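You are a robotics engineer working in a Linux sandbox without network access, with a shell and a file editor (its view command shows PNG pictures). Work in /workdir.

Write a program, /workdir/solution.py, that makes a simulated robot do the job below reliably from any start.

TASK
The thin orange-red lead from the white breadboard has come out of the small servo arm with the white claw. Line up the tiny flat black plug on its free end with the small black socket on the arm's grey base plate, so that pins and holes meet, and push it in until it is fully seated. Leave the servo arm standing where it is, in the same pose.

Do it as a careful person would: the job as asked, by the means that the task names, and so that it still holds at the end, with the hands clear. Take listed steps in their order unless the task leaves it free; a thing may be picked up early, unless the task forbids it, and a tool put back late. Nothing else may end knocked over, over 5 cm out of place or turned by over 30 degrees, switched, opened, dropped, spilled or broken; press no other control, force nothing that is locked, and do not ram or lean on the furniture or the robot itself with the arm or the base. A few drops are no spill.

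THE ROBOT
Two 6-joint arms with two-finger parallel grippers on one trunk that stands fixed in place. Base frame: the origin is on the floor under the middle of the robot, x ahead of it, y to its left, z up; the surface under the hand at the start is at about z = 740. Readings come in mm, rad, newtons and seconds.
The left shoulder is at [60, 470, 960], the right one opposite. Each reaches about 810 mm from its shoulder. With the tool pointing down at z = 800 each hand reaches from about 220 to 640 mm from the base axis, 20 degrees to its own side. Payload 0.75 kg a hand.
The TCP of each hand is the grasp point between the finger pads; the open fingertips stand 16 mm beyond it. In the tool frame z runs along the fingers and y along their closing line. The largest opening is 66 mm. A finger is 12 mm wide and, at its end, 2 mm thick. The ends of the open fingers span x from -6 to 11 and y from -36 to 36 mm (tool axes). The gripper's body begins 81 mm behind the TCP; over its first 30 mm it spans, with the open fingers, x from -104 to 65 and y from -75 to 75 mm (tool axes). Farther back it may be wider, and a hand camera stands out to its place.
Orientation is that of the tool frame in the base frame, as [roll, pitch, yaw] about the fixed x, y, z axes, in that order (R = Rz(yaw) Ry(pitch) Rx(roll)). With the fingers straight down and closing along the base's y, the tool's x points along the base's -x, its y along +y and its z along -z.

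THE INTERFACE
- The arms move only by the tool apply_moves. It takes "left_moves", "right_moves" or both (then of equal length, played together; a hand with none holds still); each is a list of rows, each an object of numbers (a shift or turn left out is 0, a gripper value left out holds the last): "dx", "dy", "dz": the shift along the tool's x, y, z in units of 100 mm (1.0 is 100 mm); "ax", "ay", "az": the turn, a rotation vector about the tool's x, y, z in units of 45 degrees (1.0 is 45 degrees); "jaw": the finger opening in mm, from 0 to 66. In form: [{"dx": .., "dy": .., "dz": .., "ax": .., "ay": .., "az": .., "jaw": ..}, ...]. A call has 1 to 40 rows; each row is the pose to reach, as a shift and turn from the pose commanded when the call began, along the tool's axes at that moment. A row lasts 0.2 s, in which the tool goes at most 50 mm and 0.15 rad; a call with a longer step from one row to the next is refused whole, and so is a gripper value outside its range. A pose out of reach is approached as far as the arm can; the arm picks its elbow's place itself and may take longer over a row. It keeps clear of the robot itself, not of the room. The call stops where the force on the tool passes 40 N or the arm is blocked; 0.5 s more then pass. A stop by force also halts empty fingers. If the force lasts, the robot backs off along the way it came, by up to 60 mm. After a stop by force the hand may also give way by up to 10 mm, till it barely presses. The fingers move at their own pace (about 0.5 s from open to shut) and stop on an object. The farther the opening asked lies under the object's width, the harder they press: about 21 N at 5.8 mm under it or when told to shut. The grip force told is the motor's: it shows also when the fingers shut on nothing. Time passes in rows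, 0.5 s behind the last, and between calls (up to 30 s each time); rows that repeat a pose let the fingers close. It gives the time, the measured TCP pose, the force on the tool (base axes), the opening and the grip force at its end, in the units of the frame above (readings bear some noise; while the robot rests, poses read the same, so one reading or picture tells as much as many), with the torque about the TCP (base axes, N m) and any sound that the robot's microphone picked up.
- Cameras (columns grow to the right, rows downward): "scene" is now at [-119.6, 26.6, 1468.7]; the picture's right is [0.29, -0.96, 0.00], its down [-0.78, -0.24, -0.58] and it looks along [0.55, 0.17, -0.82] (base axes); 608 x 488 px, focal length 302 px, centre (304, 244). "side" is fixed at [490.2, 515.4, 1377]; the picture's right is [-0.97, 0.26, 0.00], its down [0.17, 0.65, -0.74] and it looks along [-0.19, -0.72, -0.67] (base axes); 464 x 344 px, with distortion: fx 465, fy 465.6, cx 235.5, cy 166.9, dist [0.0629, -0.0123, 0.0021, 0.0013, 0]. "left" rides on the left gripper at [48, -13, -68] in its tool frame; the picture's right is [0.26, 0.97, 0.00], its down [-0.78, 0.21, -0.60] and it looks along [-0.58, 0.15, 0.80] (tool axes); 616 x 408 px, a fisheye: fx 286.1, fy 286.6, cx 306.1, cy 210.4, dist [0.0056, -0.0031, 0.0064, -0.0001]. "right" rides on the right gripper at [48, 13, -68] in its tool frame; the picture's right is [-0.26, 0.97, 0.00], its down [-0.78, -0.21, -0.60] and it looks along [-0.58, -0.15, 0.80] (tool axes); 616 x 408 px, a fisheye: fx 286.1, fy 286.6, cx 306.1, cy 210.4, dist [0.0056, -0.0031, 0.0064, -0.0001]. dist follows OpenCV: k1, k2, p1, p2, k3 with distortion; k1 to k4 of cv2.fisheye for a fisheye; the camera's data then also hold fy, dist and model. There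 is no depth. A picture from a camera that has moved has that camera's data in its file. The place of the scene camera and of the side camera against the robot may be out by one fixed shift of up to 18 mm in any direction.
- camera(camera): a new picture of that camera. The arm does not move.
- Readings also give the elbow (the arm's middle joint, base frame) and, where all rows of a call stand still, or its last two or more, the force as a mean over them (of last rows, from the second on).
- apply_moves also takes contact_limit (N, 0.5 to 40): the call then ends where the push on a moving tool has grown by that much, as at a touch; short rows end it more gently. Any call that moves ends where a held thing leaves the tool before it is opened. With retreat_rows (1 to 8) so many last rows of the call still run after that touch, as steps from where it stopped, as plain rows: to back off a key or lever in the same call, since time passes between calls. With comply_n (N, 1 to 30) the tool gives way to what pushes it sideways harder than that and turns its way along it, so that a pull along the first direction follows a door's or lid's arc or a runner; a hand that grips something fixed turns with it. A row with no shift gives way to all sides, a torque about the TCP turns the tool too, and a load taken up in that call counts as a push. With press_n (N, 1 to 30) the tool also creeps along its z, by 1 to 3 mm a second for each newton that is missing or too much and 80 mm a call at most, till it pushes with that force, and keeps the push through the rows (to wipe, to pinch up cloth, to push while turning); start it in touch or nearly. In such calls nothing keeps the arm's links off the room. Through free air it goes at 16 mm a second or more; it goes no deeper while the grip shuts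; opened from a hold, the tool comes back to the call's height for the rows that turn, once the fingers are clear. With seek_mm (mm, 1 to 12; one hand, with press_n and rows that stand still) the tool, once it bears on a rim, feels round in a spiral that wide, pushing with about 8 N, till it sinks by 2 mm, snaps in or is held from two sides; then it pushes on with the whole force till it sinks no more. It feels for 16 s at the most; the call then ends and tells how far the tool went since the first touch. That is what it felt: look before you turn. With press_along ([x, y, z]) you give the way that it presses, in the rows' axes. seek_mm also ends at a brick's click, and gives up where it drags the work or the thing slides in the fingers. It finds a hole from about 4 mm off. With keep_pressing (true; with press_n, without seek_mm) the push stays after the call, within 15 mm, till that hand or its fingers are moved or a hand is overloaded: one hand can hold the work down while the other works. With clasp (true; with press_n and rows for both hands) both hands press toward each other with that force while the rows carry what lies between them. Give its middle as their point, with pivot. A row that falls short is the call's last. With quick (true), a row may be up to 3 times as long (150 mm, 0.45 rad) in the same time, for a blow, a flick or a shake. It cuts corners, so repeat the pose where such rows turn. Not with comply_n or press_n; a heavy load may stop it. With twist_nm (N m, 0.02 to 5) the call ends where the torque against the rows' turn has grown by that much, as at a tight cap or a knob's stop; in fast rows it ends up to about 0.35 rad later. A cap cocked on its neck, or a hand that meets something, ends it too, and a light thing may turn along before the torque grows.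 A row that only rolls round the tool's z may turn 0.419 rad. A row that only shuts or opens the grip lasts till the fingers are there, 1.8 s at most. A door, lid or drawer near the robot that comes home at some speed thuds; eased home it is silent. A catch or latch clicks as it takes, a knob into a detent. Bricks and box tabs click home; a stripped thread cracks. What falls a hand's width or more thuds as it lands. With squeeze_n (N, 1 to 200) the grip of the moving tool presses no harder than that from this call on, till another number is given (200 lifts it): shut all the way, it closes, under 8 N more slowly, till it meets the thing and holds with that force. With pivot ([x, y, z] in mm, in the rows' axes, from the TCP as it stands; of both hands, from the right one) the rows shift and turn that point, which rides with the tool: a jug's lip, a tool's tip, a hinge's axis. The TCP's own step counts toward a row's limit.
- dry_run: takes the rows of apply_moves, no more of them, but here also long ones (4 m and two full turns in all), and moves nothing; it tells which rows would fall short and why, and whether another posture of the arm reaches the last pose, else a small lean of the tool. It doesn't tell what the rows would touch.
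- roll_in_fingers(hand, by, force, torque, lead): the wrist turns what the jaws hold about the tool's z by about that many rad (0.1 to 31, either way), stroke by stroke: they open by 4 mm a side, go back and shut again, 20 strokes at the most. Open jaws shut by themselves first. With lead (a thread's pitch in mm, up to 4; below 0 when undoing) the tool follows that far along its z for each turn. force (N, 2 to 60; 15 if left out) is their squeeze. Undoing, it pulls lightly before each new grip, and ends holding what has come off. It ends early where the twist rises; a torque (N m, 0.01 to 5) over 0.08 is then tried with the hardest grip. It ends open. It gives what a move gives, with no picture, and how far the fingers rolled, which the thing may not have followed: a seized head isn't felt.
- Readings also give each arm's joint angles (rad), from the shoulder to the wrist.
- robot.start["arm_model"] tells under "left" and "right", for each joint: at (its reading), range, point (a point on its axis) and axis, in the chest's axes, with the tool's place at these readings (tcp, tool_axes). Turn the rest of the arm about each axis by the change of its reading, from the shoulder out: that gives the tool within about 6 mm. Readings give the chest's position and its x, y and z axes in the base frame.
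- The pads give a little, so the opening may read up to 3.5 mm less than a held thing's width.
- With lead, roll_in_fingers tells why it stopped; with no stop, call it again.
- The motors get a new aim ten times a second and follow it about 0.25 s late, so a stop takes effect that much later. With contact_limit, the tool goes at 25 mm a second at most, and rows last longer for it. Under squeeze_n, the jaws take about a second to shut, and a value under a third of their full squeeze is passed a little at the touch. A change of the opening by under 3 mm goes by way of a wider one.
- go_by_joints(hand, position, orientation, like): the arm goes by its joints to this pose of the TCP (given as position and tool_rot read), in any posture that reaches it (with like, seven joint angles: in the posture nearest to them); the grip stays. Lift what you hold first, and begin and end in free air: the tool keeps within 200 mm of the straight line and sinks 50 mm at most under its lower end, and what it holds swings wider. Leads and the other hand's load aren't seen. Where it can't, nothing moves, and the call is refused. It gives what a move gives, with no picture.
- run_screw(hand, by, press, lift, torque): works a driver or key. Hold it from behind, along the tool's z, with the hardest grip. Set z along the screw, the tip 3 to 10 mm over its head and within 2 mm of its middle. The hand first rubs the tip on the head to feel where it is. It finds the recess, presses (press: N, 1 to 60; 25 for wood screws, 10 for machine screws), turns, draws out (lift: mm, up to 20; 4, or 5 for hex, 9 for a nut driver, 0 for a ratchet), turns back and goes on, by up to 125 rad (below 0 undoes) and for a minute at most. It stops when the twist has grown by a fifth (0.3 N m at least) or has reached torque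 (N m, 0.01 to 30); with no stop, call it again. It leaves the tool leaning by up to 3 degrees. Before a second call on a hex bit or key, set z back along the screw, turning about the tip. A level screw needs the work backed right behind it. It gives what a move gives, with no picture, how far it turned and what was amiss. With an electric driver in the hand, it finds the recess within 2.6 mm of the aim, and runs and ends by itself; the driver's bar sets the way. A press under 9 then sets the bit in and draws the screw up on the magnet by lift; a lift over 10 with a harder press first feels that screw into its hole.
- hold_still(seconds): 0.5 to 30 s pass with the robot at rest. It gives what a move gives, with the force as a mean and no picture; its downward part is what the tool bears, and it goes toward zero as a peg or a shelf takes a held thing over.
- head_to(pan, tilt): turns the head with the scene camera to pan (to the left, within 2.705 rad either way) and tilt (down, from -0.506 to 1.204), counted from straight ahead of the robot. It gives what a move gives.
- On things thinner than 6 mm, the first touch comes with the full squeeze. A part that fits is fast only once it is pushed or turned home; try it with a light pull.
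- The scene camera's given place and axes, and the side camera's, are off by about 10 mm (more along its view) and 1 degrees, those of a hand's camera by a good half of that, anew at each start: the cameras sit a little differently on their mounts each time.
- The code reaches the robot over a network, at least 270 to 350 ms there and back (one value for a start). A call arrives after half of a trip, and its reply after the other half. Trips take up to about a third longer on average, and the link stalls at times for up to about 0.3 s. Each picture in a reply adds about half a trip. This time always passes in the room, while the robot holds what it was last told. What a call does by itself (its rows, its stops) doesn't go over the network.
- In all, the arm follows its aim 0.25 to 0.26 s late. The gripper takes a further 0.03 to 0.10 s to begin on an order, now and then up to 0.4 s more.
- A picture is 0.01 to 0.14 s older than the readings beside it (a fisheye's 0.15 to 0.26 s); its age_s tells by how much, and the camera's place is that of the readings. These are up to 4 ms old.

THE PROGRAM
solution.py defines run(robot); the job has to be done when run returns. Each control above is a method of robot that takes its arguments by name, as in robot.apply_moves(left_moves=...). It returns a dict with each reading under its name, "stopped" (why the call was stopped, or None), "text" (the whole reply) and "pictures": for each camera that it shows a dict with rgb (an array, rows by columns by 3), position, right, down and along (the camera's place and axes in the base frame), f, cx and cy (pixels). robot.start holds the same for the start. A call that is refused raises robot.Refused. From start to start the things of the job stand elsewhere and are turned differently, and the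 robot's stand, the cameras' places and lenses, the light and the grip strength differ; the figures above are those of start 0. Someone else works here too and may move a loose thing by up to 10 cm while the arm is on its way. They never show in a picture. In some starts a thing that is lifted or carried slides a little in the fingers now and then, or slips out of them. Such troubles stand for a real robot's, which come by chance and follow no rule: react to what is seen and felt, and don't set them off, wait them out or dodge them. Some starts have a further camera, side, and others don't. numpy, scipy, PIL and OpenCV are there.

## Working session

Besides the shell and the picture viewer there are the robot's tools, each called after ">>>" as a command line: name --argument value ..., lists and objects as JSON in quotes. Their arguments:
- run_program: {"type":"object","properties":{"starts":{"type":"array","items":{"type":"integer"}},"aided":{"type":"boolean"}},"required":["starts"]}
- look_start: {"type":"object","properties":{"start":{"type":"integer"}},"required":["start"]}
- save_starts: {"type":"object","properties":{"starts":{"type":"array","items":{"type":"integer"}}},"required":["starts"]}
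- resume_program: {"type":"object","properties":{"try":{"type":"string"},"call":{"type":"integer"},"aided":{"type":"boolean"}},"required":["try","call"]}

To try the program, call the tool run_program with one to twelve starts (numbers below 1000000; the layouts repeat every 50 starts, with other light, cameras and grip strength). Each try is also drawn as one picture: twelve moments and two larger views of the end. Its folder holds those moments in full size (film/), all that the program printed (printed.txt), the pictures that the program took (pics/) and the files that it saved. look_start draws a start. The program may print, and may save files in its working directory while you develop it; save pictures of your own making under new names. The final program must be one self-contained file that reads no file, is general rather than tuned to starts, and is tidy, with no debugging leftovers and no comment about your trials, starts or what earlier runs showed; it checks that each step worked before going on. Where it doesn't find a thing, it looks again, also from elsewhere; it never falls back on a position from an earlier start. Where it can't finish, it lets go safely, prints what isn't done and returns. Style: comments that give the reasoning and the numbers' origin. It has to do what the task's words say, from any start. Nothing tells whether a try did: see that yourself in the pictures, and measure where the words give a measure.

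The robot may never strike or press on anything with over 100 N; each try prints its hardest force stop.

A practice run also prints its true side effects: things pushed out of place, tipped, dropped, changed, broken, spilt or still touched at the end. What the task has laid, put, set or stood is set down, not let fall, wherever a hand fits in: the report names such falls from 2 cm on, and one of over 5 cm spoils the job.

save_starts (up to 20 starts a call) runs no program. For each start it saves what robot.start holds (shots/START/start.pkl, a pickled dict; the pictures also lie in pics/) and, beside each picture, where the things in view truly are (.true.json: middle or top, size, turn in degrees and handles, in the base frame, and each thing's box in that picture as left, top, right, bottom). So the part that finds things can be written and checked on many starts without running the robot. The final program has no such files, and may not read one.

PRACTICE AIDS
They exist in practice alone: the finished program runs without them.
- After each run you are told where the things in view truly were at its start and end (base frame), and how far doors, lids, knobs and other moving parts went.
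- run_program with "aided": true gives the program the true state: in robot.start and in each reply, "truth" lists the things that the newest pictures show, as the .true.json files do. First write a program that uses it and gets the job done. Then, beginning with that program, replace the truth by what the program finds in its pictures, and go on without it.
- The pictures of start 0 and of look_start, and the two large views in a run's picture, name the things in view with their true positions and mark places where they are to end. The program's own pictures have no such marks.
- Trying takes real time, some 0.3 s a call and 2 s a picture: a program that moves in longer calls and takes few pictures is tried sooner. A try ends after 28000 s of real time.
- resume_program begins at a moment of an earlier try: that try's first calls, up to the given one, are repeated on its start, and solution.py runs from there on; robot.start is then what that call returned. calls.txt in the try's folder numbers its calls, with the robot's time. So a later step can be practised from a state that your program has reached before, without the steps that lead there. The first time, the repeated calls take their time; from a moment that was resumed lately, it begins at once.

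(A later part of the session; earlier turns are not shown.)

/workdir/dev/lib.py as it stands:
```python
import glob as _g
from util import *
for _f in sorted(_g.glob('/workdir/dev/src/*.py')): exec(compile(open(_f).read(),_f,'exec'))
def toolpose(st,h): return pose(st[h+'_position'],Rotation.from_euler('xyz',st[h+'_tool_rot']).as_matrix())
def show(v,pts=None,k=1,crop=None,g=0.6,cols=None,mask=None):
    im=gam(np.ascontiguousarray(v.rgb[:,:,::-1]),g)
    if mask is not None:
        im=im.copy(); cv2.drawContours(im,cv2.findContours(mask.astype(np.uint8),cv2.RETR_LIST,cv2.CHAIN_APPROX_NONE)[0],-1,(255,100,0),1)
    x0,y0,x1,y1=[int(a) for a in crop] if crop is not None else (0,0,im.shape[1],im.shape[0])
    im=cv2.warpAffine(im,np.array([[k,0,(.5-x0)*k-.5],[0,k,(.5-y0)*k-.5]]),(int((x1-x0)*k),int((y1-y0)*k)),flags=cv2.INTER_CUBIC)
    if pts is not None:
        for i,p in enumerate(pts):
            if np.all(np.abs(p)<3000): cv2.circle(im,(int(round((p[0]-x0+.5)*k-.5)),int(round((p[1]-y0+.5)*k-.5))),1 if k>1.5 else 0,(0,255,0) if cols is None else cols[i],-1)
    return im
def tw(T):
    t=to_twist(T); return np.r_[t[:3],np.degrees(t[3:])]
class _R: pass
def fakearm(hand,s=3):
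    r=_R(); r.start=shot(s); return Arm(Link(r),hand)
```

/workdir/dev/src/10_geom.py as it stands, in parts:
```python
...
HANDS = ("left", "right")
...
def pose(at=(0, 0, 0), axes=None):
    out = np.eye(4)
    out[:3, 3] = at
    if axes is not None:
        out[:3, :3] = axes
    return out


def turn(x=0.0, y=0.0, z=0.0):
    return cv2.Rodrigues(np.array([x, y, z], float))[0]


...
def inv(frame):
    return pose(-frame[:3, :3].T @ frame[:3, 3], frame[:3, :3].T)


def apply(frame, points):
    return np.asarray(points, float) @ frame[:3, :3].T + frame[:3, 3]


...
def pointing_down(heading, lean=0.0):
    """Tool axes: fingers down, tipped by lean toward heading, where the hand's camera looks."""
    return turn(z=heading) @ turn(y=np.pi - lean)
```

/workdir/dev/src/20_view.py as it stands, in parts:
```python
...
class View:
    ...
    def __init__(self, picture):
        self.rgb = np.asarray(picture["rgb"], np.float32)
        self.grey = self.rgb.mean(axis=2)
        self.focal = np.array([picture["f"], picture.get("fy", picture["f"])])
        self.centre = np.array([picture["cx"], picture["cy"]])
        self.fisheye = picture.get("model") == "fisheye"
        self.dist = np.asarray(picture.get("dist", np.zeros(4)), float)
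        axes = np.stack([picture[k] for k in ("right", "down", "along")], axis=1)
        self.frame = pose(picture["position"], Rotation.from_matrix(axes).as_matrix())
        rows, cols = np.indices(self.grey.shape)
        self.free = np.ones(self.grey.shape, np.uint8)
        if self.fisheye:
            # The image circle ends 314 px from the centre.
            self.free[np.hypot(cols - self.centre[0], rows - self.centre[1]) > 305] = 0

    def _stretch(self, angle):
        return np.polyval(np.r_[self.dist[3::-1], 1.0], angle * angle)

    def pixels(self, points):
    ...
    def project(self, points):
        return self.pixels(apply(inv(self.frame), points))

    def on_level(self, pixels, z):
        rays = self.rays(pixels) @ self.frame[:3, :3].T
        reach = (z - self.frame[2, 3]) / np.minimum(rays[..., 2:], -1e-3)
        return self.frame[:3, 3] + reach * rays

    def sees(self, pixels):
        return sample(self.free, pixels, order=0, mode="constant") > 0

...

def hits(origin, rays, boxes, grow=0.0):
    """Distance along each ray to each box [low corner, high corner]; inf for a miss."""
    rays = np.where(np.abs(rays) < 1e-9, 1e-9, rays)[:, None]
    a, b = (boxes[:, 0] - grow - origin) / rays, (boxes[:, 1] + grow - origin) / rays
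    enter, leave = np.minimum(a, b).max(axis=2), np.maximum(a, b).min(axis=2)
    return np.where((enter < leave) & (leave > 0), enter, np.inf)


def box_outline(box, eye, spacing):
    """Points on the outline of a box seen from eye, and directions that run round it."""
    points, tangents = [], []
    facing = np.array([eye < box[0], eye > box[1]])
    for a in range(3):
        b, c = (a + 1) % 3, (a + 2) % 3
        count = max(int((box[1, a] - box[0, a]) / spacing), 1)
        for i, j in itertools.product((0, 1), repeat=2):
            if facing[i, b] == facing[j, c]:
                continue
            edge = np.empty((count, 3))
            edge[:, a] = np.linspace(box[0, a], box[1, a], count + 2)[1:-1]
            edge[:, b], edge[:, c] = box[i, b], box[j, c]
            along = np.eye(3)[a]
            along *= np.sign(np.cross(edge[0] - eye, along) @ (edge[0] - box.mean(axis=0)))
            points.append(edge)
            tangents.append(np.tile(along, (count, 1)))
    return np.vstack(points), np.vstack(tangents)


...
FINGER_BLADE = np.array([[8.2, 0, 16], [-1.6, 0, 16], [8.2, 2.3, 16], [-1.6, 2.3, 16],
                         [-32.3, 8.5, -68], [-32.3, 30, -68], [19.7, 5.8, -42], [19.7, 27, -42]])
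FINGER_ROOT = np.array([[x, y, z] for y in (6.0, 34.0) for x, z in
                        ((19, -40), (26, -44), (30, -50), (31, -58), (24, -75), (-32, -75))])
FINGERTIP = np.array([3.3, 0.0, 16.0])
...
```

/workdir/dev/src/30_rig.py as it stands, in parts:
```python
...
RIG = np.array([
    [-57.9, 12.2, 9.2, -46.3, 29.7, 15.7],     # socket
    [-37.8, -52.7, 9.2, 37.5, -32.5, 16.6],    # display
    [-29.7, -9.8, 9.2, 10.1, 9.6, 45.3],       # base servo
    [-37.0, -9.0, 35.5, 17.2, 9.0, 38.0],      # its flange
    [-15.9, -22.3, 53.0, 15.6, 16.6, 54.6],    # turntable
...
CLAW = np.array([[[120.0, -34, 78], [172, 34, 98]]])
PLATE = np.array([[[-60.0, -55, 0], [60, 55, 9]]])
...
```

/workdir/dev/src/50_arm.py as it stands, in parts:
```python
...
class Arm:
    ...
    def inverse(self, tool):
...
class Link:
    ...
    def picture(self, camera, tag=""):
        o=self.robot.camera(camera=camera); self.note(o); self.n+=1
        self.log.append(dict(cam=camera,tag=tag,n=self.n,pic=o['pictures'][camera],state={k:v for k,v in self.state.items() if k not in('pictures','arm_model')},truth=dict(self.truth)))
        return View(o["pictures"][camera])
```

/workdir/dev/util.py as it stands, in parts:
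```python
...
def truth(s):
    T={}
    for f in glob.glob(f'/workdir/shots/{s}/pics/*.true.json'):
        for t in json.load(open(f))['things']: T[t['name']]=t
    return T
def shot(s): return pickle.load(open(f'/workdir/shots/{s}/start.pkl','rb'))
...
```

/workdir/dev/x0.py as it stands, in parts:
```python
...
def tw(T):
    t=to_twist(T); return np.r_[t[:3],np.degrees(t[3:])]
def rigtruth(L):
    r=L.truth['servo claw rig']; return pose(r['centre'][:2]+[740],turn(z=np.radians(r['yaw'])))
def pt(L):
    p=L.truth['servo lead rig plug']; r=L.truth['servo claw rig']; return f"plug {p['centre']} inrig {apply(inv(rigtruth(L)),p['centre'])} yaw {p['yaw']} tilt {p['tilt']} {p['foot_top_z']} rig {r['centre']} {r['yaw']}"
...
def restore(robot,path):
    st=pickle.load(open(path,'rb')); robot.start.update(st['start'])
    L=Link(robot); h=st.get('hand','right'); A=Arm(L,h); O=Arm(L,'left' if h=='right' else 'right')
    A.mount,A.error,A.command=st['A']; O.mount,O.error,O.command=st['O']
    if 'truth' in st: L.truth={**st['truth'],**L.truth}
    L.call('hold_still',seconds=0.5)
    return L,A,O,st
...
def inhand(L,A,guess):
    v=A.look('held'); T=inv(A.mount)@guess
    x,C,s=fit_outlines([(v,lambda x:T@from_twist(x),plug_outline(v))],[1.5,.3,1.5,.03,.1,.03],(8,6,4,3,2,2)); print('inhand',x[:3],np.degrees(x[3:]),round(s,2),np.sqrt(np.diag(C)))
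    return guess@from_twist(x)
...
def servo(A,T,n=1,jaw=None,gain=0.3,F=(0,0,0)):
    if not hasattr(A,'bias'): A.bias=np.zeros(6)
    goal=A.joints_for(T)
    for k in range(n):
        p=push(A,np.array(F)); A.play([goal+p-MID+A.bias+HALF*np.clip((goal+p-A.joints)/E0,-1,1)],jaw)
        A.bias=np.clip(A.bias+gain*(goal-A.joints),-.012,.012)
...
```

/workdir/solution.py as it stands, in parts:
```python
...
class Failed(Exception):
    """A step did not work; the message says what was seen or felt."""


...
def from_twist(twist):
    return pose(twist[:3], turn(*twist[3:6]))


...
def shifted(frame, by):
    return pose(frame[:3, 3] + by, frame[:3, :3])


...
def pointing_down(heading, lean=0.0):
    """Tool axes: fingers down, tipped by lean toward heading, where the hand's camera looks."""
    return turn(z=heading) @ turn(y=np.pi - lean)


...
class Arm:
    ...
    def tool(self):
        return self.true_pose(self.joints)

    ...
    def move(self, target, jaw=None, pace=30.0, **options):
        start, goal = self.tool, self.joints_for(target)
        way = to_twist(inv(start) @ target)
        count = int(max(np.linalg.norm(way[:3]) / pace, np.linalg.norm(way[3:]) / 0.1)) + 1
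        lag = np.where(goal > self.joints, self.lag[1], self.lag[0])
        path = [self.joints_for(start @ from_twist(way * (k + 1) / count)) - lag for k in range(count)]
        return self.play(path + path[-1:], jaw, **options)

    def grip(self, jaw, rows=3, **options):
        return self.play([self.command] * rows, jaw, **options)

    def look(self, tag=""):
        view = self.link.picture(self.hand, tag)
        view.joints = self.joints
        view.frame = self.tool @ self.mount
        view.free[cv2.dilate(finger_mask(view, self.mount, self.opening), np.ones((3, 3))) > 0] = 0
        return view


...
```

View /tmp/m.png

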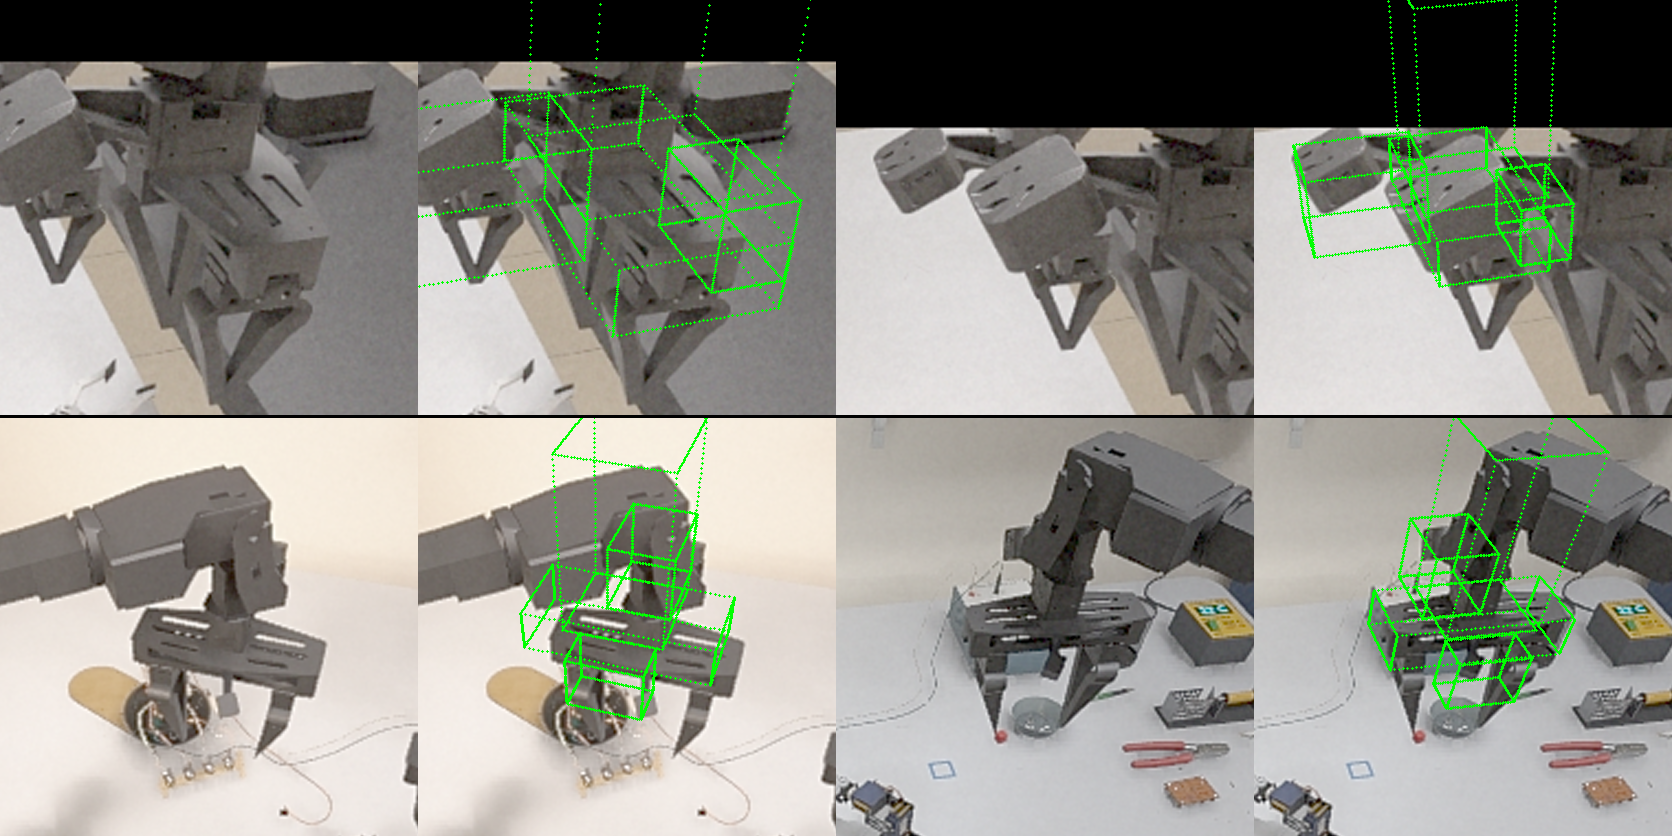

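View /workdir/runs/017_start8/film.png

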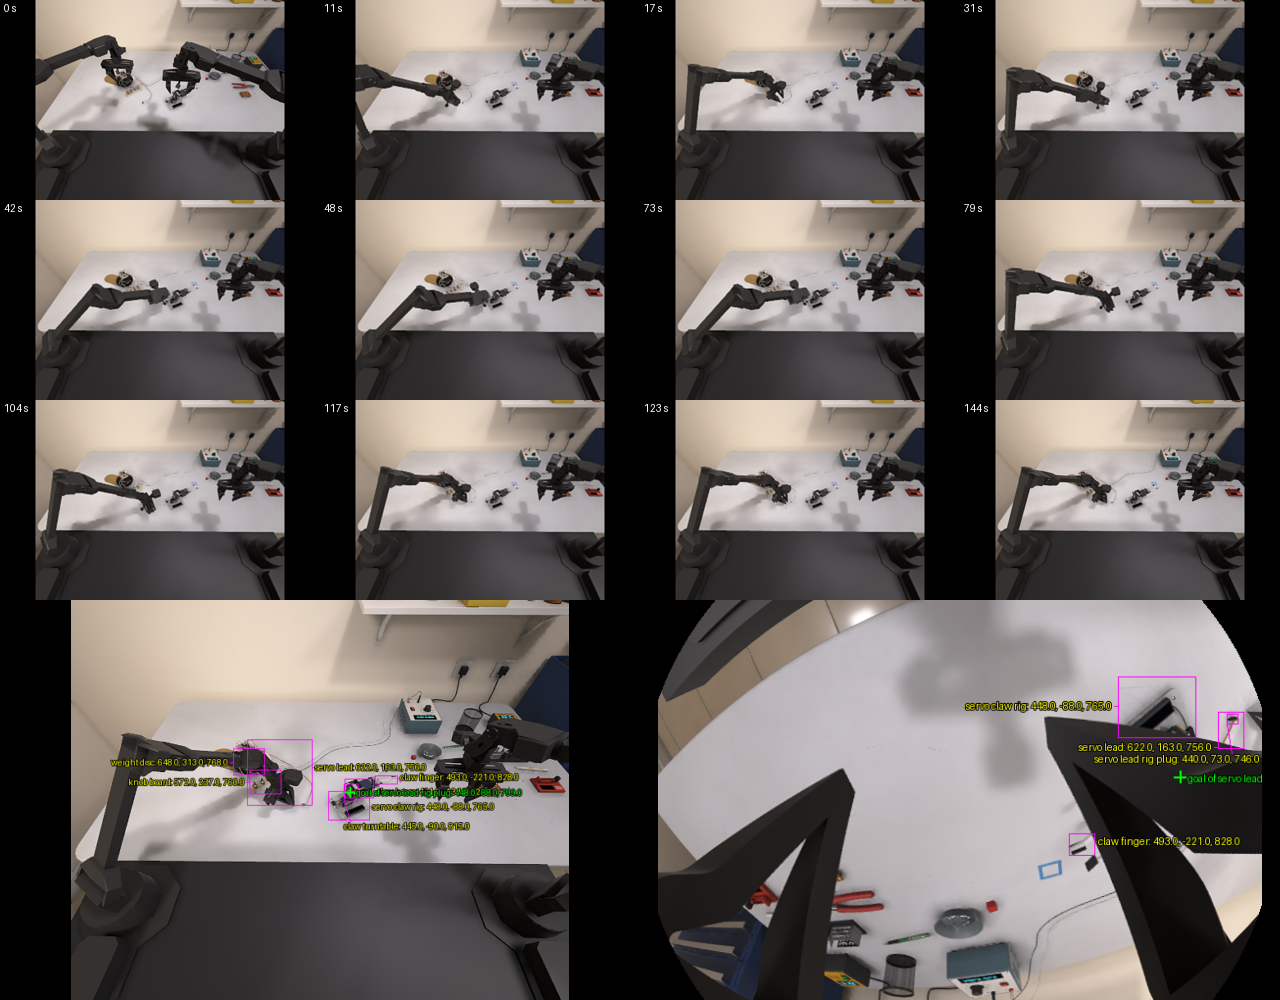

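```bash
cd /workdir/dev; cat > reach.py <<'EOF'
from lib import *
B=np.array([[-104,-27,-135,-30,27,-85],[-35,-75,-111,35,75,-81],[30,-30,-100,65,30,-62],[-35,-38,-230,45,38,-111]],float).reshape(-1,2,3)
def boxpts(b,s=14):
    g=np.stack(np.meshgrid(*[np.linspace(lo,hi,int((hi-lo)/s)+2) for lo,hi in b.T],indexing='ij'),-1).reshape(-1,3)
    return g[((g==b[0])|(g==b[1])).any(1)]
BODY=np.vstack([boxpts(b) for b in B])
def fingerpts(op):
    P=[np.linspace(a,b,10) for part in (FINGER_BLADE,) for a,b in itertools.combinations(part,2) if abs(a[2]-b[2])>1]+[FINGER_ROOT]
    P=np.vstack(P)+[0,op/2,0]; return np.vstack([P,P*[1,-1,1]])
def dist(P,boxes):
    d=np.maximum(boxes[:,0]-P[:,None],P[:,None]-boxes[:,1]); return (np.linalg.norm(np.maximum(d,0),axis=2)+np.minimum(d.max(2),0)).min(1)
OB=np.vstack([RIG[1:],CLAW])
FP={op:fingerpts(op) for op in (8,12,18,22)}
def clear(T,rig,op):
    M=inv(rig)@T; f=apply(M,FP[op]); b=apply(M,BODY)
    return min(dist(f,OB).min(),dist(b,np.vstack([OB,PLATE])).min()-3,b[:,2].min()-5)
ARM={h:fakearm(h) for h in HANDS}
def reach(a,T):
    q=a.inverse(T); w=np.linalg.norm(T[:3,3]-199.7*T[:3,2]-a.shoulder)
    ok=(q>a.limits[:,0]+.06).all() and (q<a.limits[:,1]-.06).all() and q[4]>.25
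    return w if ok else 999
def options(rig,plug,mis=(0,0)):
    out={}
    for h,a in ARM.items():
        for kind,hs,hp,ops in (('n',(0,),(0,2),(18,22)),('f',(1,3),(1,3),(8,12))):
            for lean in np.radians(np.arange(-10,51,5)):
                G=lambda k,m=0:pose([0,0,0],pointing_down(k*np.pi/2+m,lean))@pose(-FINGERTIP)
                m=np.radians(mis[kind=='f'])
                rs=[(reach(a,T),k) for k in hs for T in [rig@pose([-52,21,22])@G(k)] if reach(a,T)<640 and clear(T,rig,ops[0])>2]
                if not rs: continue
                rp=[(reach(a,T),k) for k in hp for mm in {0,m,-m} for T in [plug@G(k,mm)] if reach(a,T)<640 and clear(T,rig,ops[1])>4]
                if rp:
                    c=(round(max(min(rs)[0],min(rp)[0])),h[0],round(np.degrees(lean)),min(rs)[1],round(min(rp)[0]),round(min(rs)[0]))
                    out[kind]=min(out.get(kind,(999,)),c)
    return out
S=[(414,-9,-151,517,95,15),(406,-114,-22,390,66,-50),(391,-72,-109,413,40,-84),(468,-194,42,422,-70,41),(445,-194,-107,376,93,7),(359,-158,98,381,77,31),(475,-115,-103,341,33,133),(433,1,112,501,182,-157),(448,-88,-63,435,144,71),(523,-168,-73,397,-14,-20),(441,-59,-17,408,172,26),(465,-59,40,419,208,49),(369,-105,75,411,97,-97),(459,-60,-50,334,-57,102),(396,-113,-87,416,80,-91),(473,-77,-105,320,96,-55),(386,-99,29,416,111,-100),(447,-98,-148,347,-22,-37),(405,-70,-175,457,115,85)]
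def mk(s): return pose([s[0],s[1],740],turn(z=np.radians(s[2]))),pose([s[3],s[4],746],turn(z=np.radians(s[5])))
if __name__=='__main__':
    for i,s in enumerate(S): print(i,options(*mk(s)),'   |',options(*mk(s),mis=(8,25)))
EOF
python3 reach.py
```

```text
0 {'f': (585, 'l', -10, 3, 558, 585)}    | {'f': (585, 'l', -10, 3, 551, 585)}
1 {'n': (559, 'l', 25, 0, 434, 559), 'f': (545, 'l', 45, 3, 544, 545)}    | {'n': (518, 'l', 45, 0, 378, 518), 'f': (545, 'l', 45, 3, 480, 545)}
2 {'n': (551, 'l', 45, 0, 443, 551), 'f': (587, 'l', -10, 3, 535, 587)}    | {'n': (551, 'l', 45, 0, 429, 551), 'f': (583, 'r', -10, 3, 583, 561)}
3 {'n': (469, 'r', 20, 0, 469, 368), 'f': (536, 'r', 10, 3, 536, 436)}    | {'n': (469, 'r', 20, 0, 469, 368), 'f': (516, 'r', 35, 3, 516, 442)}
4 {'f': (584, 'r', 25, 3, 577, 584)}    | {'f': (576, 'r', 20, 3, 576, 572)}
5 {}    | {}
6 {'f': (578, 'r', -10, 3, 537, 578)}    | {'f': (578, 'r', -10, 3, 536, 578)}
7 {}    | {}
8 {'n': (499, 'l', 40, 0, 466, 499)}    | {'n': (499, 'l', 40, 0, 447, 499)}
9 {'n': (588, 'r', 0, 0, 566, 588), 'f': (551, 'r', -10, 3, 528, 551)}    | {'n': (588, 'r', 0, 0, 566, 588), 'f': (551, 'r', -10, 3, 527, 551)}
10 {'n': (492, 'l', 45, 0, 426, 492), 'f': (519, 'l', 45, 3, 331, 519)}    | {'n': (492, 'l', 45, 0, 405, 492), 'f': (519, 'l', 45, 3, 331, 519)}
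11 {'f': (580, 'l', 20, 3, 374, 580)}    | {'f': (516, 'l', 40, 3, 323, 516)}
12 {}    | {}
13 {'n': (490, 'l', 35, 0, 480, 490), 'f': (560, 'r', -10, 3, 467, 560)}    | {'n': (490, 'l', 35, 0, 480, 490), 'f': (560, 'r', -10, 3, 457, 560)}
14 {'n': (516, 'l', 45, 0, 435, 516)}    | {'n': (516, 'l', 45, 0, 419, 516)}
15 {}    | {}
16 {'f': (516, 'l', 35, 3, 414, 516), 'n': (572, 'r', 35, 0, 572, 347)}    | {'f': (516, 'l', 35, 3, 414, 516), 'n': (540, 'r', 45, 0, 540, 326)}
17 {'n': (581, 'r', 0, 0, 532, 581), 'f': (579, 'r', -10, 1, 573, 579)}    | {'n': (581, 'r', 0, 0, 532, 581), 'f': (577, 'r', 20, 3, 472, 577)}
18 {}    | {}
```

```bash
cd /workdir/dev; cat > /tmp/a.py <<'EOF'
import sys; sys.path.insert(0,'/workdir/dev')
from reach import *
rig=pose([0,0,740])
Ls=np.arange(-40,56,5)
print('   ',Ls)
for k in range(4):
    print(k,np.array([clear(rig@pose([-52,21,22],pointing_down(k*np.pi/2,np.radians(l)))@pose(-FINGERTIP),rig,8 if k%2 else 18) for l in Ls]).round())
for i,s in enumerate(S):
    rig,plug=mk(s); o=[]
    for h,a in ARM.items():
        for k in range(4):
            c=[(round(reach(a,T)),int(l)) for l in Ls for T in [rig@pose([-52,21,22],pointing_down(k*np.pi/2,np.radians(l)))@pose(-FINGERTIP)] if clear(T,rig,8 if k%2 else 18)>2]
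            if c and min(c)[0]<600: o.append((h[0]+str(k),)+min(c))
    print(i,s[2],o)
EOF
python3 /tmp/a.py
```

```text
    [-40 -35 -30 -25 -20 -15 -10  -5   0   5  10  15  20  25  30  35  40  45  50  55]
0 [-15. -17. -17. -15. -14.  -8.  -3.   1.   4.   6.   8.  10.  11.  11.  11.  12.  12.  12.  13.  11.]
1 [13. 12.  7.  3.  3.  4.  4.  4.  4.  3.  2.  1.  0.  0.  1. -1.  0. -2. -2. -2.]
2 [ 12.  12.  11.  11.  11.   9.   4.  -1.  -5.  -4.  -6.  -7. -12. -10. -10. -10. -12. -12. -13. -16.]
3 [-0. -1.  1.  2.  3.  3.  3.  3.  4.  5.  6.  8.  9. 10. 11. 12. 13. 13. 14. 11.]
0 -151 [('l3', 533, -25)]
1 -22 [('l0', 506, 55), ('l1', 549, -40), ('l2', 523, -40), ('l3', 538, 55), ('r0', 481, 35), ('r1', 485, 5), ('r2', 481, -35), ('r3', 409, -25)]
2 -109 [('l0', 545, 55), ('l2', 553, -40), ('l3', 546, -25), ('r0', 571, 0), ('r1', 569, 5), ('r3', 547, -25)]
3 42 [('r0', 305, 40), ('r1', 436, -15), ('r2', 300, -40), ('r3', 436, 10)]
4 -107 [('r0', 525, 0), ('r1', 519, 5), ('r2', 562, -10), ('r3', 479, -25)]
5 98 [('r0', 328, 45), ('r1', 281, -40), ('r2', 329, -40), ('r3', 269, 55)]
6 -103 [('r1', 592, 5), ('r3', 552, -25)]
7 112 [('r0', 511, 50), ('r1', 437, -40), ('r2', 513, -40), ('r3', 414, 55)]
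8 -63 [('l0', 466, 55), ('l2', 508, -35), ('r0', 581, 0), ('r1', 568, 5), ('r3', 496, -25)]
9 -73 [('r0', 588, 0), ('r1', 575, 5), ('r3', 502, -25)]
10 -17 [('l0', 480, 55), ('l1', 523, -40), ('l2', 497, -40), ('l3', 512, 55), ('r0', 529, 40), ('r1', 545, 5), ('r2', 529, -40), ('r3', 472, -25)]
11 40 [('l1', 511, -40), ('l3', 516, 40), ('r0', 363, 55), ('r1', 526, 5), ('r2', 435, -25), ('r3', 522, -20)]
12 75 [('r0', 284, 55), ('r1', 384, -40), ('r2', 303, -40), ('r3', 384, 45)]
13 -50 [('l0', 490, 35), ('r1', 585, 5), ('r3', 508, -25)]
14 -87 [('l0', 500, 55), ('l2', 522, -40), ('r0', 540, 0), ('r1', 531, 5), ('r2', 572, -10), ('r3', 481, -25)]
15 -105 [('r3', 583, -25)]
16 29 [('l1', 511, -35), ('l3', 467, 55), ('r0', 311, 55), ('r1', 448, 5), ('r2', 332, -40), ('r3', 423, -25)]
17 -148 [('r0', 581, 0), ('r1', 577, -25), ('r3', 577, 20)]
18 -175 [('r0', 551, 0), ('r1', 478, -40), ('r2', 585, -10), ('r3', 469, 55)]
```

```bash
cd /workdir/dev; cat > x8.py <<'EOF'
def run(robot):
    L,A,O,st=restore(robot,'/workdir/runs/015_start8/state.pkl'); rig=rigtruth(L); H=st['H']
    seat=rig@pose([-52,21,22])
    def at(): return tw(inv(seat)@A.tool@H).round(1)
    try:
        for name,offs in (('y',[[0,k,0,0,0,.2] for k in (5,4,3.2,2.5,1.8,1)]),
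                          ('x',[[-k,0,0,0,0,0] for k in (4,3.2,2.5,1.8,1)]),
                          ('ry',[[0,0,0,0,-k,0] for k in (.35,.28,.21,.14,.07)])):
            A.move(shifted(seat@from_twist(np.array(offs[0]))@inv(H),[0,0,12]),pace=5)
            for o in offs:
                T=seat@pose([0,0,-6])@from_twist(np.array(o))@pose([0,0,6])@inv(H)
                for z in (4,2.5,1.5,.7,0): servo(A,shifted(T,[0,0,z])); heard='heard' in L.state['text']
                for f in (1,2.5):
                    if not heard: servo(A,shifted(T,[0,0,-.5]),gain=0,F=[0,0,-f]); heard='heard' in L.state['text']
                A.look(); print(name,heard,at(),pt(L)[26:85])
                if heard: break
            A.grip(24,4); A.look(); print('  open',pt(L)[26:85]); A.grip(0,5)
            A.move(shifted(seat@inv(H),[0,0,12]),pace=5); H=inhand(L,A,H);print('  up',pt(L)[26:85])
    finally: pickle.dump(L.log,open('log.pkl','wb')); pickle.dump(L.moves,open('moves.pkl','wb'))
EOF
cat src/*.py x0.py x8.py > ../solution.py
```

```text
(no output)
```

>>> resume_program --try "015_start8" --call 25 --aided true

```text
start 8: the program ran to its end; ended at 184 s after 128 calls; force stops 0; side effects: rig plug is still touched; picture: runs/018_start8/film.png
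truly, at the start (base frame, mm): servo lead rig plug middle [435.0, 144.0, 746.0], turned 71.0 degrees; servo claw rig middle [448.0, -88.0, 765.0], turned -63.0 degrees; claw turntable middle [445.0, -90.0, 815.0], turned to -0.0 degrees (shut -75.0, open 75.0); claw boom middle [461.0, -134.0, 826.0], turned to -0.0 degrees (shut -25.0, open 50.0); tilt knob middle [563.0, 219.0, 769.0], turned to -50.0 degrees (shut -150.0, open 150.0); crocodile clip middle [600.0, 312.0, 800.0], turned -142.0 degrees; knob board middle [572.0, 237.0, 760.0], turned -52.0 degrees; claw knob middle [583.0, 194.0, 769.0], turned to 0.0 degrees (shut -150.0, open 150.0); claw wire middle [616.0, 294.0, 798.0]; roll wire middle [603.0, 316.0, 793.0]; pan wire middle [605.0, 315.0, 794.0]; claw wrist middle [488.0, -180.0, 815.0], turned to 0.0 degrees (shut -75.0, open 75.0); tilt wire middle [649.0, 280.0, 801.0]; servo lead middle [612.0, 183.0, 759.0]; crocodile clip middle [658.0, 238.0, 793.0], turned -142.0 degrees; claw finger middle [493.0, -221.0, 828.0], turned to 17.5 degrees (shut 0.0, open 35.0)
truly, at the end (base frame, mm): servo lead rig plug middle [442.0, -30.0, 773.0], turned 117.0 degrees; servo claw rig middle [447.0, -86.0, 765.0], turned -62.0 degrees; claw turntable middle [444.0, -88.0, 815.0], turned to 0.1 degrees (shut -75.0, open 75.0); claw boom middle [460.0, -132.0, 826.0], turned to -0.3 degrees (shut -25.0, open 50.0); claw wrist middle [488.0, -177.0, 814.0], turned to 0.2 degrees (shut -75.0, open 75.0); claw thumb middle [529.0, -199.0, 828.0], turned to 17.5 degrees (shut 0.0, open 35.0); claw finger middle [494.0, -218.0, 828.0], turned to 17.5 degrees (shut 0.0, open 35.0); servo lead middle [602.0, 128.0, 768.0]; claw knob middle [583.0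, 194.0, 769.0], turned to 0.0 degrees (shut -150.0, open 150.0); tilt knob middle [563.0, 219.0, 769.0], turned to -50.0 degrees (shut -150.0, open 150.0); knob board middle [572.0, 237.0, 760.0], turned -52.0 degrees; crocodile clip middle [658.0, 238.0, 793.0], turned -142.0 degrees; green test lead middle [781.0, -110.0, 763.0]; claw wire middle [616.0, 294.0, 798.0]; tilt wire middle [649.0, 280.0, 801.0]; crocodile clip middle [600.0, 312.0, 800.0], turned -142.0 degrees
truly, parts that move: claw turntable turns from -75 (shut) to 75 (open) degrees: -0 at the start, -0 to 0.1 on the way, 0.1 at the end; claw boom turns from -25 (shut) to 50 (open) degrees: -0 at the start, -0.4 to -0 on the way, -0.3 at the end; tilt knob turns from -150 (shut) to 150 (open) degrees: -50 at the start, -50 to -50 on the way, -50 at the end; claw knob turns from -150 (shut) to 150 (open) degrees: 0 at the start, 0 to 0 on the way, 0 at the end; claw wrist turns from -75 (shut) to 75 (open) degrees: 0 at the start, 0 to 0.2 on the way, 0.2 at the end; claw finger turns from 0 (shut) to 35 (open) degrees: 17.5 at the start, 17.5 to 17.5 on the way, 17.5 at the end; claw thumb turns from 0 (shut) to 35 (open) degrees: 17.5 at the start, 17.5 to 17.5 on the way, 17.5 at the end
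y False [ 0.1  5.  -0.8  0.1 -0.1 11.4]  inrig [-52.57  26.79  21.  ] yaw 128.0 tilt 5 [755.0, 768.
y False [-0.4  3.6 -0.9  0.  -0.  11.8]  inrig [-52.13  25.44  21.  ] yaw 128.0 tilt 5 [755.0, 768.
y False [-0.6  3.3 -0.6  0.   0.1 11.4]  inrig [-52.59  24.55  21.  ] yaw 128.0 tilt 5 [755.0, 768.
y False [ 0.5  2.5 -0.7  0.  -0.2 11.4]  inrig [-51.7  24.1  21. ] yaw 128.0 tilt 5 [755.0, 768.0] 
y True [ 0.4  0.4  0.2 -0.2 -0.  11.4]  inrig [-51.71  21.86  22.  ] yaw 128.0 tilt 3 [756.0, 768.
  open  inrig [-52.17  20.97  22.  ] yaw 128.0 tilt 0 [756.0, 768.
inhand [ 0.37 -0.   -0.2 ] [-0.48 -3.25  0.01] 0.8 [1.16 0.3  0.68 0.02 0.05 0.02]
  up  inrig [-53.95  21.88  30.  ] yaw 117.0 tilt 0 [764.0, 776.
x False [-3.8 -0.4 -1.4 -0.1 -0.2 -0. ]  inrig [-56.64  21.    21.  ] yaw 117.0 tilt 3 [755.0, 768.
x False [-3.9 -0.7 -1.2 -0.1  0.2  0. ]  inrig [-56.64  21.    21.  ] yaw 117.0 tilt 3 [755.0, 768.
x False [-3.1 -0.8 -1.  -0.2  0.1  0.2]  inrig [-55.75  20.55  21.  ] yaw 117.0 tilt 3 [755.0, 768.
x True [-1.4 -0.4  0.  -0.1 -0.1 -0.1]  inrig [-53.06  21.42  23.  ] yaw 117.0 tilt 1 [757.0, 769.
  open  inrig [-52.17  20.97  22.  ] yaw 117.0 tilt 0 [756.0, 768.
inhand [0.38 0.   0.06] [-0.05 -2.52  0.05] 0.27 [1.17 0.3  0.76 0.03 0.05 0.03]
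  up  inrig [-53.06  21.42  28.  ] yaw 117.0 tilt 1 [762.0, 775.
ry False [ -2.2  -0.4  -0.6  -0.1 -20.1   0. ]  inrig [-53.95  21.88  21.  ] yaw 117.0 tilt 17 [755.0, 768
ry False [ -1.3  -0.6  -0.7  -0.3 -16.2   0.2]  inrig [-53.06  21.42  21.  ] yaw 117.0 tilt 13 [755.0, 768
ry False [ -1.8  -0.4  -0.8   0.1 -11.9  -0.1]  inrig [-52.6   22.31  21.  ] yaw 117.0 tilt 9 [755.0, 768.
ry False [-1.   0.1 -0.8 -0.2 -8.1  0. ]  inrig [-51.71  21.86  21.  ] yaw 117.0 tilt 5 [755.0, 767.
ry True [-0.7 -0.2  0.2 -0.2 -3.9  0.1]  inrig [-51.32  22.76  22.  ] yaw 117.0 tilt 0 [756.0, 768.
  open  inrig [-52.26  20.99  22.  ] yaw 117.0 tilt 0 [756.0, 768.
inhand [-0.56  0.   -0.44] [ 0.1   1.58 -0.11] 0.94 [1.1  0.3  0.81 0.02 0.04 0.02]
  up  inrig [-51.79  21.88  33.  ] yaw 117.0 tilt 4 [766.0, 779.
```

```bash
cd /workdir/dev; cp -r src src_old; cat > src/10_geom.py <<'EOF'
import itertools

import cv2
import numpy as np
from scipy.ndimage import gaussian_filter1d, map_coordinates
from scipy.optimize import least_squares
from scipy.spatial.transform import Rotation

TABLE = 740.0
HANDS = ("left", "right")
X, Y, Z = range(3)


class Failed(Exception):
    """A step did not work; the message says what was seen or felt."""


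# ---------------------------------------------------------------- poses
# Poses are 4 x 4 matrices in mm, or stacks of them. A "twist" is a shift and a rotation
# vector. A box is its low and its high corner.

inv = np.linalg.inv


def pose(at=(0, 0, 0), axes=np.eye(3)):
    at = np.asarray(at, float)
    out = np.zeros(np.broadcast_shapes(at.shape[:-1], axes.shape[:-2]) + (4, 4))
    out[..., :3, :3], out[..., :3, 3], out[..., 3, 3] = axes, at, 1
    return out


def about(axis, angle):
    a, b = (axis + 1) % 3, (axis + 2) % 3
    out = np.zeros(np.shape(angle) + (3, 3))
    out[..., axis, axis] = 1
    out[..., a, a] = out[..., b, b] = np.cos(angle)
    out[..., b, a], out[..., a, b] = np.sin(angle), -np.sin(angle)
    return out


def from_twist(twist):
    twist = np.asarray(twist, float)
    return pose(twist[..., :3], Rotation.from_rotvec(twist[..., 3:6]).as_matrix())


def to_twist(frame):
    return np.concatenate([frame[..., :3, 3], Rotation.from_matrix(frame[..., :3, :3]).as_rotvec()], axis=-1)


def apply(frame, points):
    points = np.asarray(points, float)
    origin = frame[..., :3, 3] if points.ndim == 1 else frame[..., None, :3, 3]
    return points @ np.swapaxes(frame[..., :3, :3], -1, -2) + origin


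def shifted(frame, by):
    return pose(by) @ frame


def length(v):
    return np.linalg.norm(v, axis=-1)


def unit(v):
    return v / (length(v)[..., None] + 1e-12)


def combinations(*values):
    """Every combination of the values, as one flat array for each of them."""
    return [a.ravel() for a in np.meshgrid(*values, indexing="ij")]


def pointing_down(heading, lean=0.0):
    """Tool axes: fingers down, tipped by lean toward heading, where the hand's camera looks."""
    return about(Z, heading) @ about(Y, np.pi - lean)


def boxes(*rows):
    return np.array(rows, float).reshape(-1, 2, 3)


def box_skin(box, spacing):
    """Points on the faces of a box."""
    grid = np.stack(combinations(*[np.linspace(a, b, int((b - a) / spacing) + 2) for a, b in box.T]), axis=1)
    return grid[((grid == box[0]) | (grid == box[1])).any(axis=1)]


def box_distance(points, solids, most=60.0):
    """Distance from each point to the nearest box, below zero inside one, and capped at most."""
    out = np.full(points.shape[:-1], most)
    near = ((points > solids.min(axis=(0, 1)) - most) & (points < solids.max(axis=(0, 1)) + most)).all(axis=-1)
    close, best = np.ascontiguousarray(points[near].T, np.float32), out[near]
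    for low, high in solids.astype(np.float32)[..., None]:
        gap = np.maximum(low - close, close - high)
        best = np.minimum(best, np.sqrt((np.maximum(gap, 0) ** 2).sum(axis=0)) + np.minimum(gap.max(axis=0), 0))
    out[near] = best
    return out


def hits(origin, rays, solids, grow=0.0):
    """Distance along each ray to the first box; inf for a miss."""
    rays, origin = np.where(np.abs(rays) < 1e-9, 1e-9, rays)[:, None], origin[..., None, :]
    a, b = (solids[:, 0] - grow - origin) / rays, (solids[:, 1] + grow - origin) / rays
    enter, leave = np.minimum(a, b).max(axis=2), np.maximum(a, b).min(axis=2)
    return np.where((enter < leave) & (leave > 0), enter, np.inf).min(axis=1)
EOF
python3 - <<'EOF'
import re
s=open('/workdir/dev/src/20_view.py').read()
a=s.index('def hits('); b=s.index('def box_outline')
s=s[:a]+'''def grown(mask, by):
    return cv2.dilate(mask.astype(np.uint8), cv2.getStructuringElement(cv2.MORPH_ELLIPSE, (2 * by + 1,) * 2)) > 0


'''+s[b:]
s=s.replace('''    def sees(self, pixels):''','''    def silhouette(self, frame, solids):
        mask = np.zeros(self.grey.shape, np.uint8)
        for box in solids:
            corners = self.project(apply(frame, list(itertools.product(*box.T))))
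            cv2.fillConvexPoly(mask, cv2.convexHull(np.round(8 * corners).astype(np.int32)), 1, shift=3)
        return mask > 0

    def sees(self, pixels):''')
open('/workdir/dev/src/20_view.py','w').write(s)
EOF
cat >> src/30_rig.py <<'EOF'


def match_shape(view, solids, guess, reach, turns):
    """Slides and turns a dark thing on the bench till its silhouette fits; gives (score, pose).

    The score is the dark share of the silhouette less that of a rim round it.
    """
    dark = np.clip((0.55 - view.grey / view.bench.mean()) / 0.2, 0, 1).astype(np.float32)
    dark[view.free == 0] = 0.4
    middle = solids.mean(axis=(0, 1))
    centre = apply(guess, middle)
    scale = view.focal[0] / length(centre - view.frame[:3, 3])
    span = int(reach * scale) + 1
    dark = np.pad(dark, span, constant_values=0.4)
    best = (-1.0, guess)
    for angle in turns:
        turned = guess @ pose(middle, about(Z, angle)) @ pose(-middle)
        inside = view.silhouette(turned, solids)
        rim = grown(inside, int(10 * scale) + 1) & ~inside
        if not rim.any():
            continue
        x, y, w, h = cv2.boundingRect((rim | inside).astype(np.uint8))
        inside, rim = inside[y:y + h, x:x + w], rim[y:y + h, x:x + w]
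        template = (inside / inside.sum() - rim / rim.sum()).astype(np.float32)
        scores = cv2.matchTemplate(dark[y:y + h + 2 * span, x:x + w + 2 * span], template, cv2.TM_CCORR)
        _, score, _, at = cv2.minMaxLoc(scores)
        if score > best[0]:
            best = (score, shifted(turned, view.on_level(view.project(centre) + at - span, centre[2]) - centre))
    return best
EOF
python3 - <<'EOF'
s=open('/workdir/dev/src/20_view.py').read()
s=s.replace('''> 305] = 0
''','''> 305] = 0
        # The bench is the bright thing that fills most of each picture.
        lit = self.grey >= np.percentile(self.grey[self.free > 0], 60)
        self.bench = np.median(self.rgb[lit], axis=0)
''')
open('/workdir/dev/src/20_view.py','w').write(s)
EOF
cat >> lib.py <<'EOF'
def turn(x=0.,y=0.,z=0.): return Rotation.from_rotvec([x,y,z]).as_matrix()
def rigof(T):
    r=T['servo claw rig']; return pose(r['centre'][:2]+[740],about(Z,np.radians(r['yaw'])))
EOF
cat > /tmp/a.py <<'EOF'
import sys,time; sys.path.insert(0,'/workdir/dev')
from lib import *
for s in range(20):
    T=truth(s); S=shot(s)
    print(s,{k[:6]:(T[k]['centre'],T[k].get('size'),T[k].get('yaw')) for k in T if k in('weight disc','knob board')},S['head pan, tilt'],S['left_position'],S['right_position'],S['chest position'])
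print({k:(T[k]['centre'],T[k].get('size')) for k in T})
EOF
python3 /tmp/a.py
```

```text
0 {'knob b': ([572.0, 237.0, 760.0], [147.0, 91.0, 41.0], -52.0)} [0.295, 0.958] [321.6, 148.9, 1058.6] [339.6, -98.3, 974.1] [0.0, 0.0, 960.0]
1 {'knob b': ([572.0, 237.0, 760.0], [147.0, 91.0, 41.0], -52.0)} [0.017, 1.133] [325.0, 140.5, 1025.2] [365.6, -203.2, 1001.9] [-0.1, -0.1, 960.1]
2 {'knob b': ([572.0, 187.0, 760.0], [147.0, 91.0, 41.0], -52.0)} [-0.07, 0.937] [326.8, 137.3, 1046.9] [362.9, -207.3, 1009.3] [-0.0, -0.0, 959.8]
3 {'knob b': ([572.0, 187.0, 760.0], [147.0, 91.0, 41.0], -52.0)} [-0.148, 0.998] [289.3, 18.6, 1038.1] [364.5, -281.4, 1067.6] [0.2, 0.0, 960.0]
4 {'knob b': ([572.0, 187.0, 760.0], [147.0, 91.0, 41.0], -52.0)} [-0.08, 0.733] [277.8, 84.3, 1064.0] [308.8, -173.5, 1077.8] [0.1, -0.1, 960.1]
5 {'knob b': ([522.0, 237.0, 760.0], [147.0, 91.0, 41.0], -52.0)} [-0.033, 0.808] [340.2, 98.5, 1035.1] [380.1, -230.9, 1042.5] [-0.2, 0.1, 959.9]
6 {'knob b': ([572.0, 187.0, 760.0], [147.0, 91.0, 41.0], -52.0)} [0.271, 0.721] [276.3, 89.4, 1069.7] [363.7, -206.9, 1027.2] [-0.1, -0.1, 960.1]
7 {'knob b': ([572.0, 287.0, 760.0], [147.0, 91.0, 41.0], -52.0)} [-0.286, 0.838] [345.8, 235.8, 1061.3] [344.5, -80.5, 974.2] [0.1, -0.2, 960.0]
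8 {'knob b': ([572.0, 237.0, 760.0], [147.0, 91.0, 41.0], -52.0)} [0.003, 0.915] [396.9, 224.6, 1016.5] [280.7, -71.6, 1048.2] [0.0, -0.2, 960.0]
9 {'knob b': ([622.0, 187.0, 760.0], [147.0, 91.0, 41.0], -52.0), 'weight': ([698.0, 263.0, 768.0], [139.0, 139.0, 48.0], -102.0)} [-0.349, 0.768] [337.4, 106.6, 974.3] [402.5, -329.4, 1013.2] [-0.1, -0.0, 960.0]
10 {'knob b': ([572.0, 237.0, 760.0], [147.0, 91.0, 41.0], -52.0)} [0.154, 0.859] [261.0, 126.6, 1091.1] [345.4, -75.6, 973.6] [-0.0, -0.2, 960.1]
11 {'knob b': ([572.0, 237.0, 760.0], [147.0, 91.0, 41.0], -52.0)} [0.005, 1.026] [309.6, 172.7, 1097.9] [349.3, -57.2, 1026.0] [-0.1, 0.2, 959.9]
12 {'knob b': ([522.0, 237.0, 760.0], [147.0, 91.0, 41.0], -52.0)} [-0.106, 0.962] [315.5, 160.5, 1035.4] [269.4, -107.4, 1083.8] [0.2, 0.0, 960.0]
13 {'knob b': ([572.0, 187.0, 760.0], [147.0, 91.0, 41.0], -52.0)} [0.035, 0.859] [273.2, 97.9, 1059.2] [368.6, -267.5, 1073.4] [-0.1, 0.1, 960.0]
14 {'knob b': ([572.0, 237.0, 760.0], [147.0, 91.0, 41.0], -52.0)} [-0.264, 1.14] [321.0, 149.8, 1040.3] [411.5, -214.7, 997.7] [-0.1, -0.0, 959.9]
15 {'knob b': ([572.0, 287.0, 760.0], [147.0, 91.0, 41.0], -52.0)} [0.119, 0.939] [331.5, 124.7, 1036.6] [331.7, -123.6, 1054.9] [0.0, 0.1, 959.9]
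16 {'knob b': ([572.0, 187.0, 760.0], [147.0, 91.0, 41.0], -52.0)} [-0.103, 1.08] [381.4, 171.0, 997.2] [336.5, -108.5, 1014.2] [0.0, -0.1, 960.0]
17 {'knob b': ([572.0, 187.0, 760.0], [147.0, 91.0, 41.0], -52.0)} [-0.213, 0.97] [344.8, 80.1, 974.1] [311.4, -168.6, 1070.9] [0.1, -0.0, 960.1]
18 {} [0.159, 0.75] [277.1, 86.2, 1056.1] [305.1, -181.0, 1080.8] [-0.2, -0.1, 960.1]
19 {'knob b': ([572.0, 237.0, 760.0], [147.0, 91.0, 41.0], -52.0)} [0.318, 1.114] [360.9, 212.8, 1061.7] [334.1, -116.1, 1016.3] [-0.0, -0.1, 960.1]
{'servo lead rig plug': ([457.0, 115.0, 746.0], [3.0, 12.0, 12.0]), 'servo claw rig': ([405.0, -70.0, 765.0], [120.0, 110.0, 49.0]), 'claw boom': ([358.0, -65.0, 826.0], None), 'claw thumb': ([269.0, -102.0, 828.0], None), 'claw finger': ([265.0, -62.0, 828.0], None), 'claw wrist': ([305.0, -72.0, 815.0], None), 'claw turntable': ([405.0, -66.0, 815.0], None), 'pan knob': ([524.0, 269.0, 769.0], None), 'roll knob': ([544.0, 244.0, 769.0], None), 'tilt knob': ([563.0, 219.0, 769.0], None), 'crocodile clip': ([600.0, 312.0, 800.0], [60.0, 36.0, 13.0]), 'claw knob': ([583.0, 194.0, 769.0], None), 'knob board': ([572.0, 237.0, 760.0], [147.0, 91.0, 41.0]), 'claw wire': ([616.0, 294.0, 798.0], None), 'roll wire': ([603.0, 316.0, 793.0], None), 'pan wire': ([605.0, 315.0, 794.0], None)}
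```

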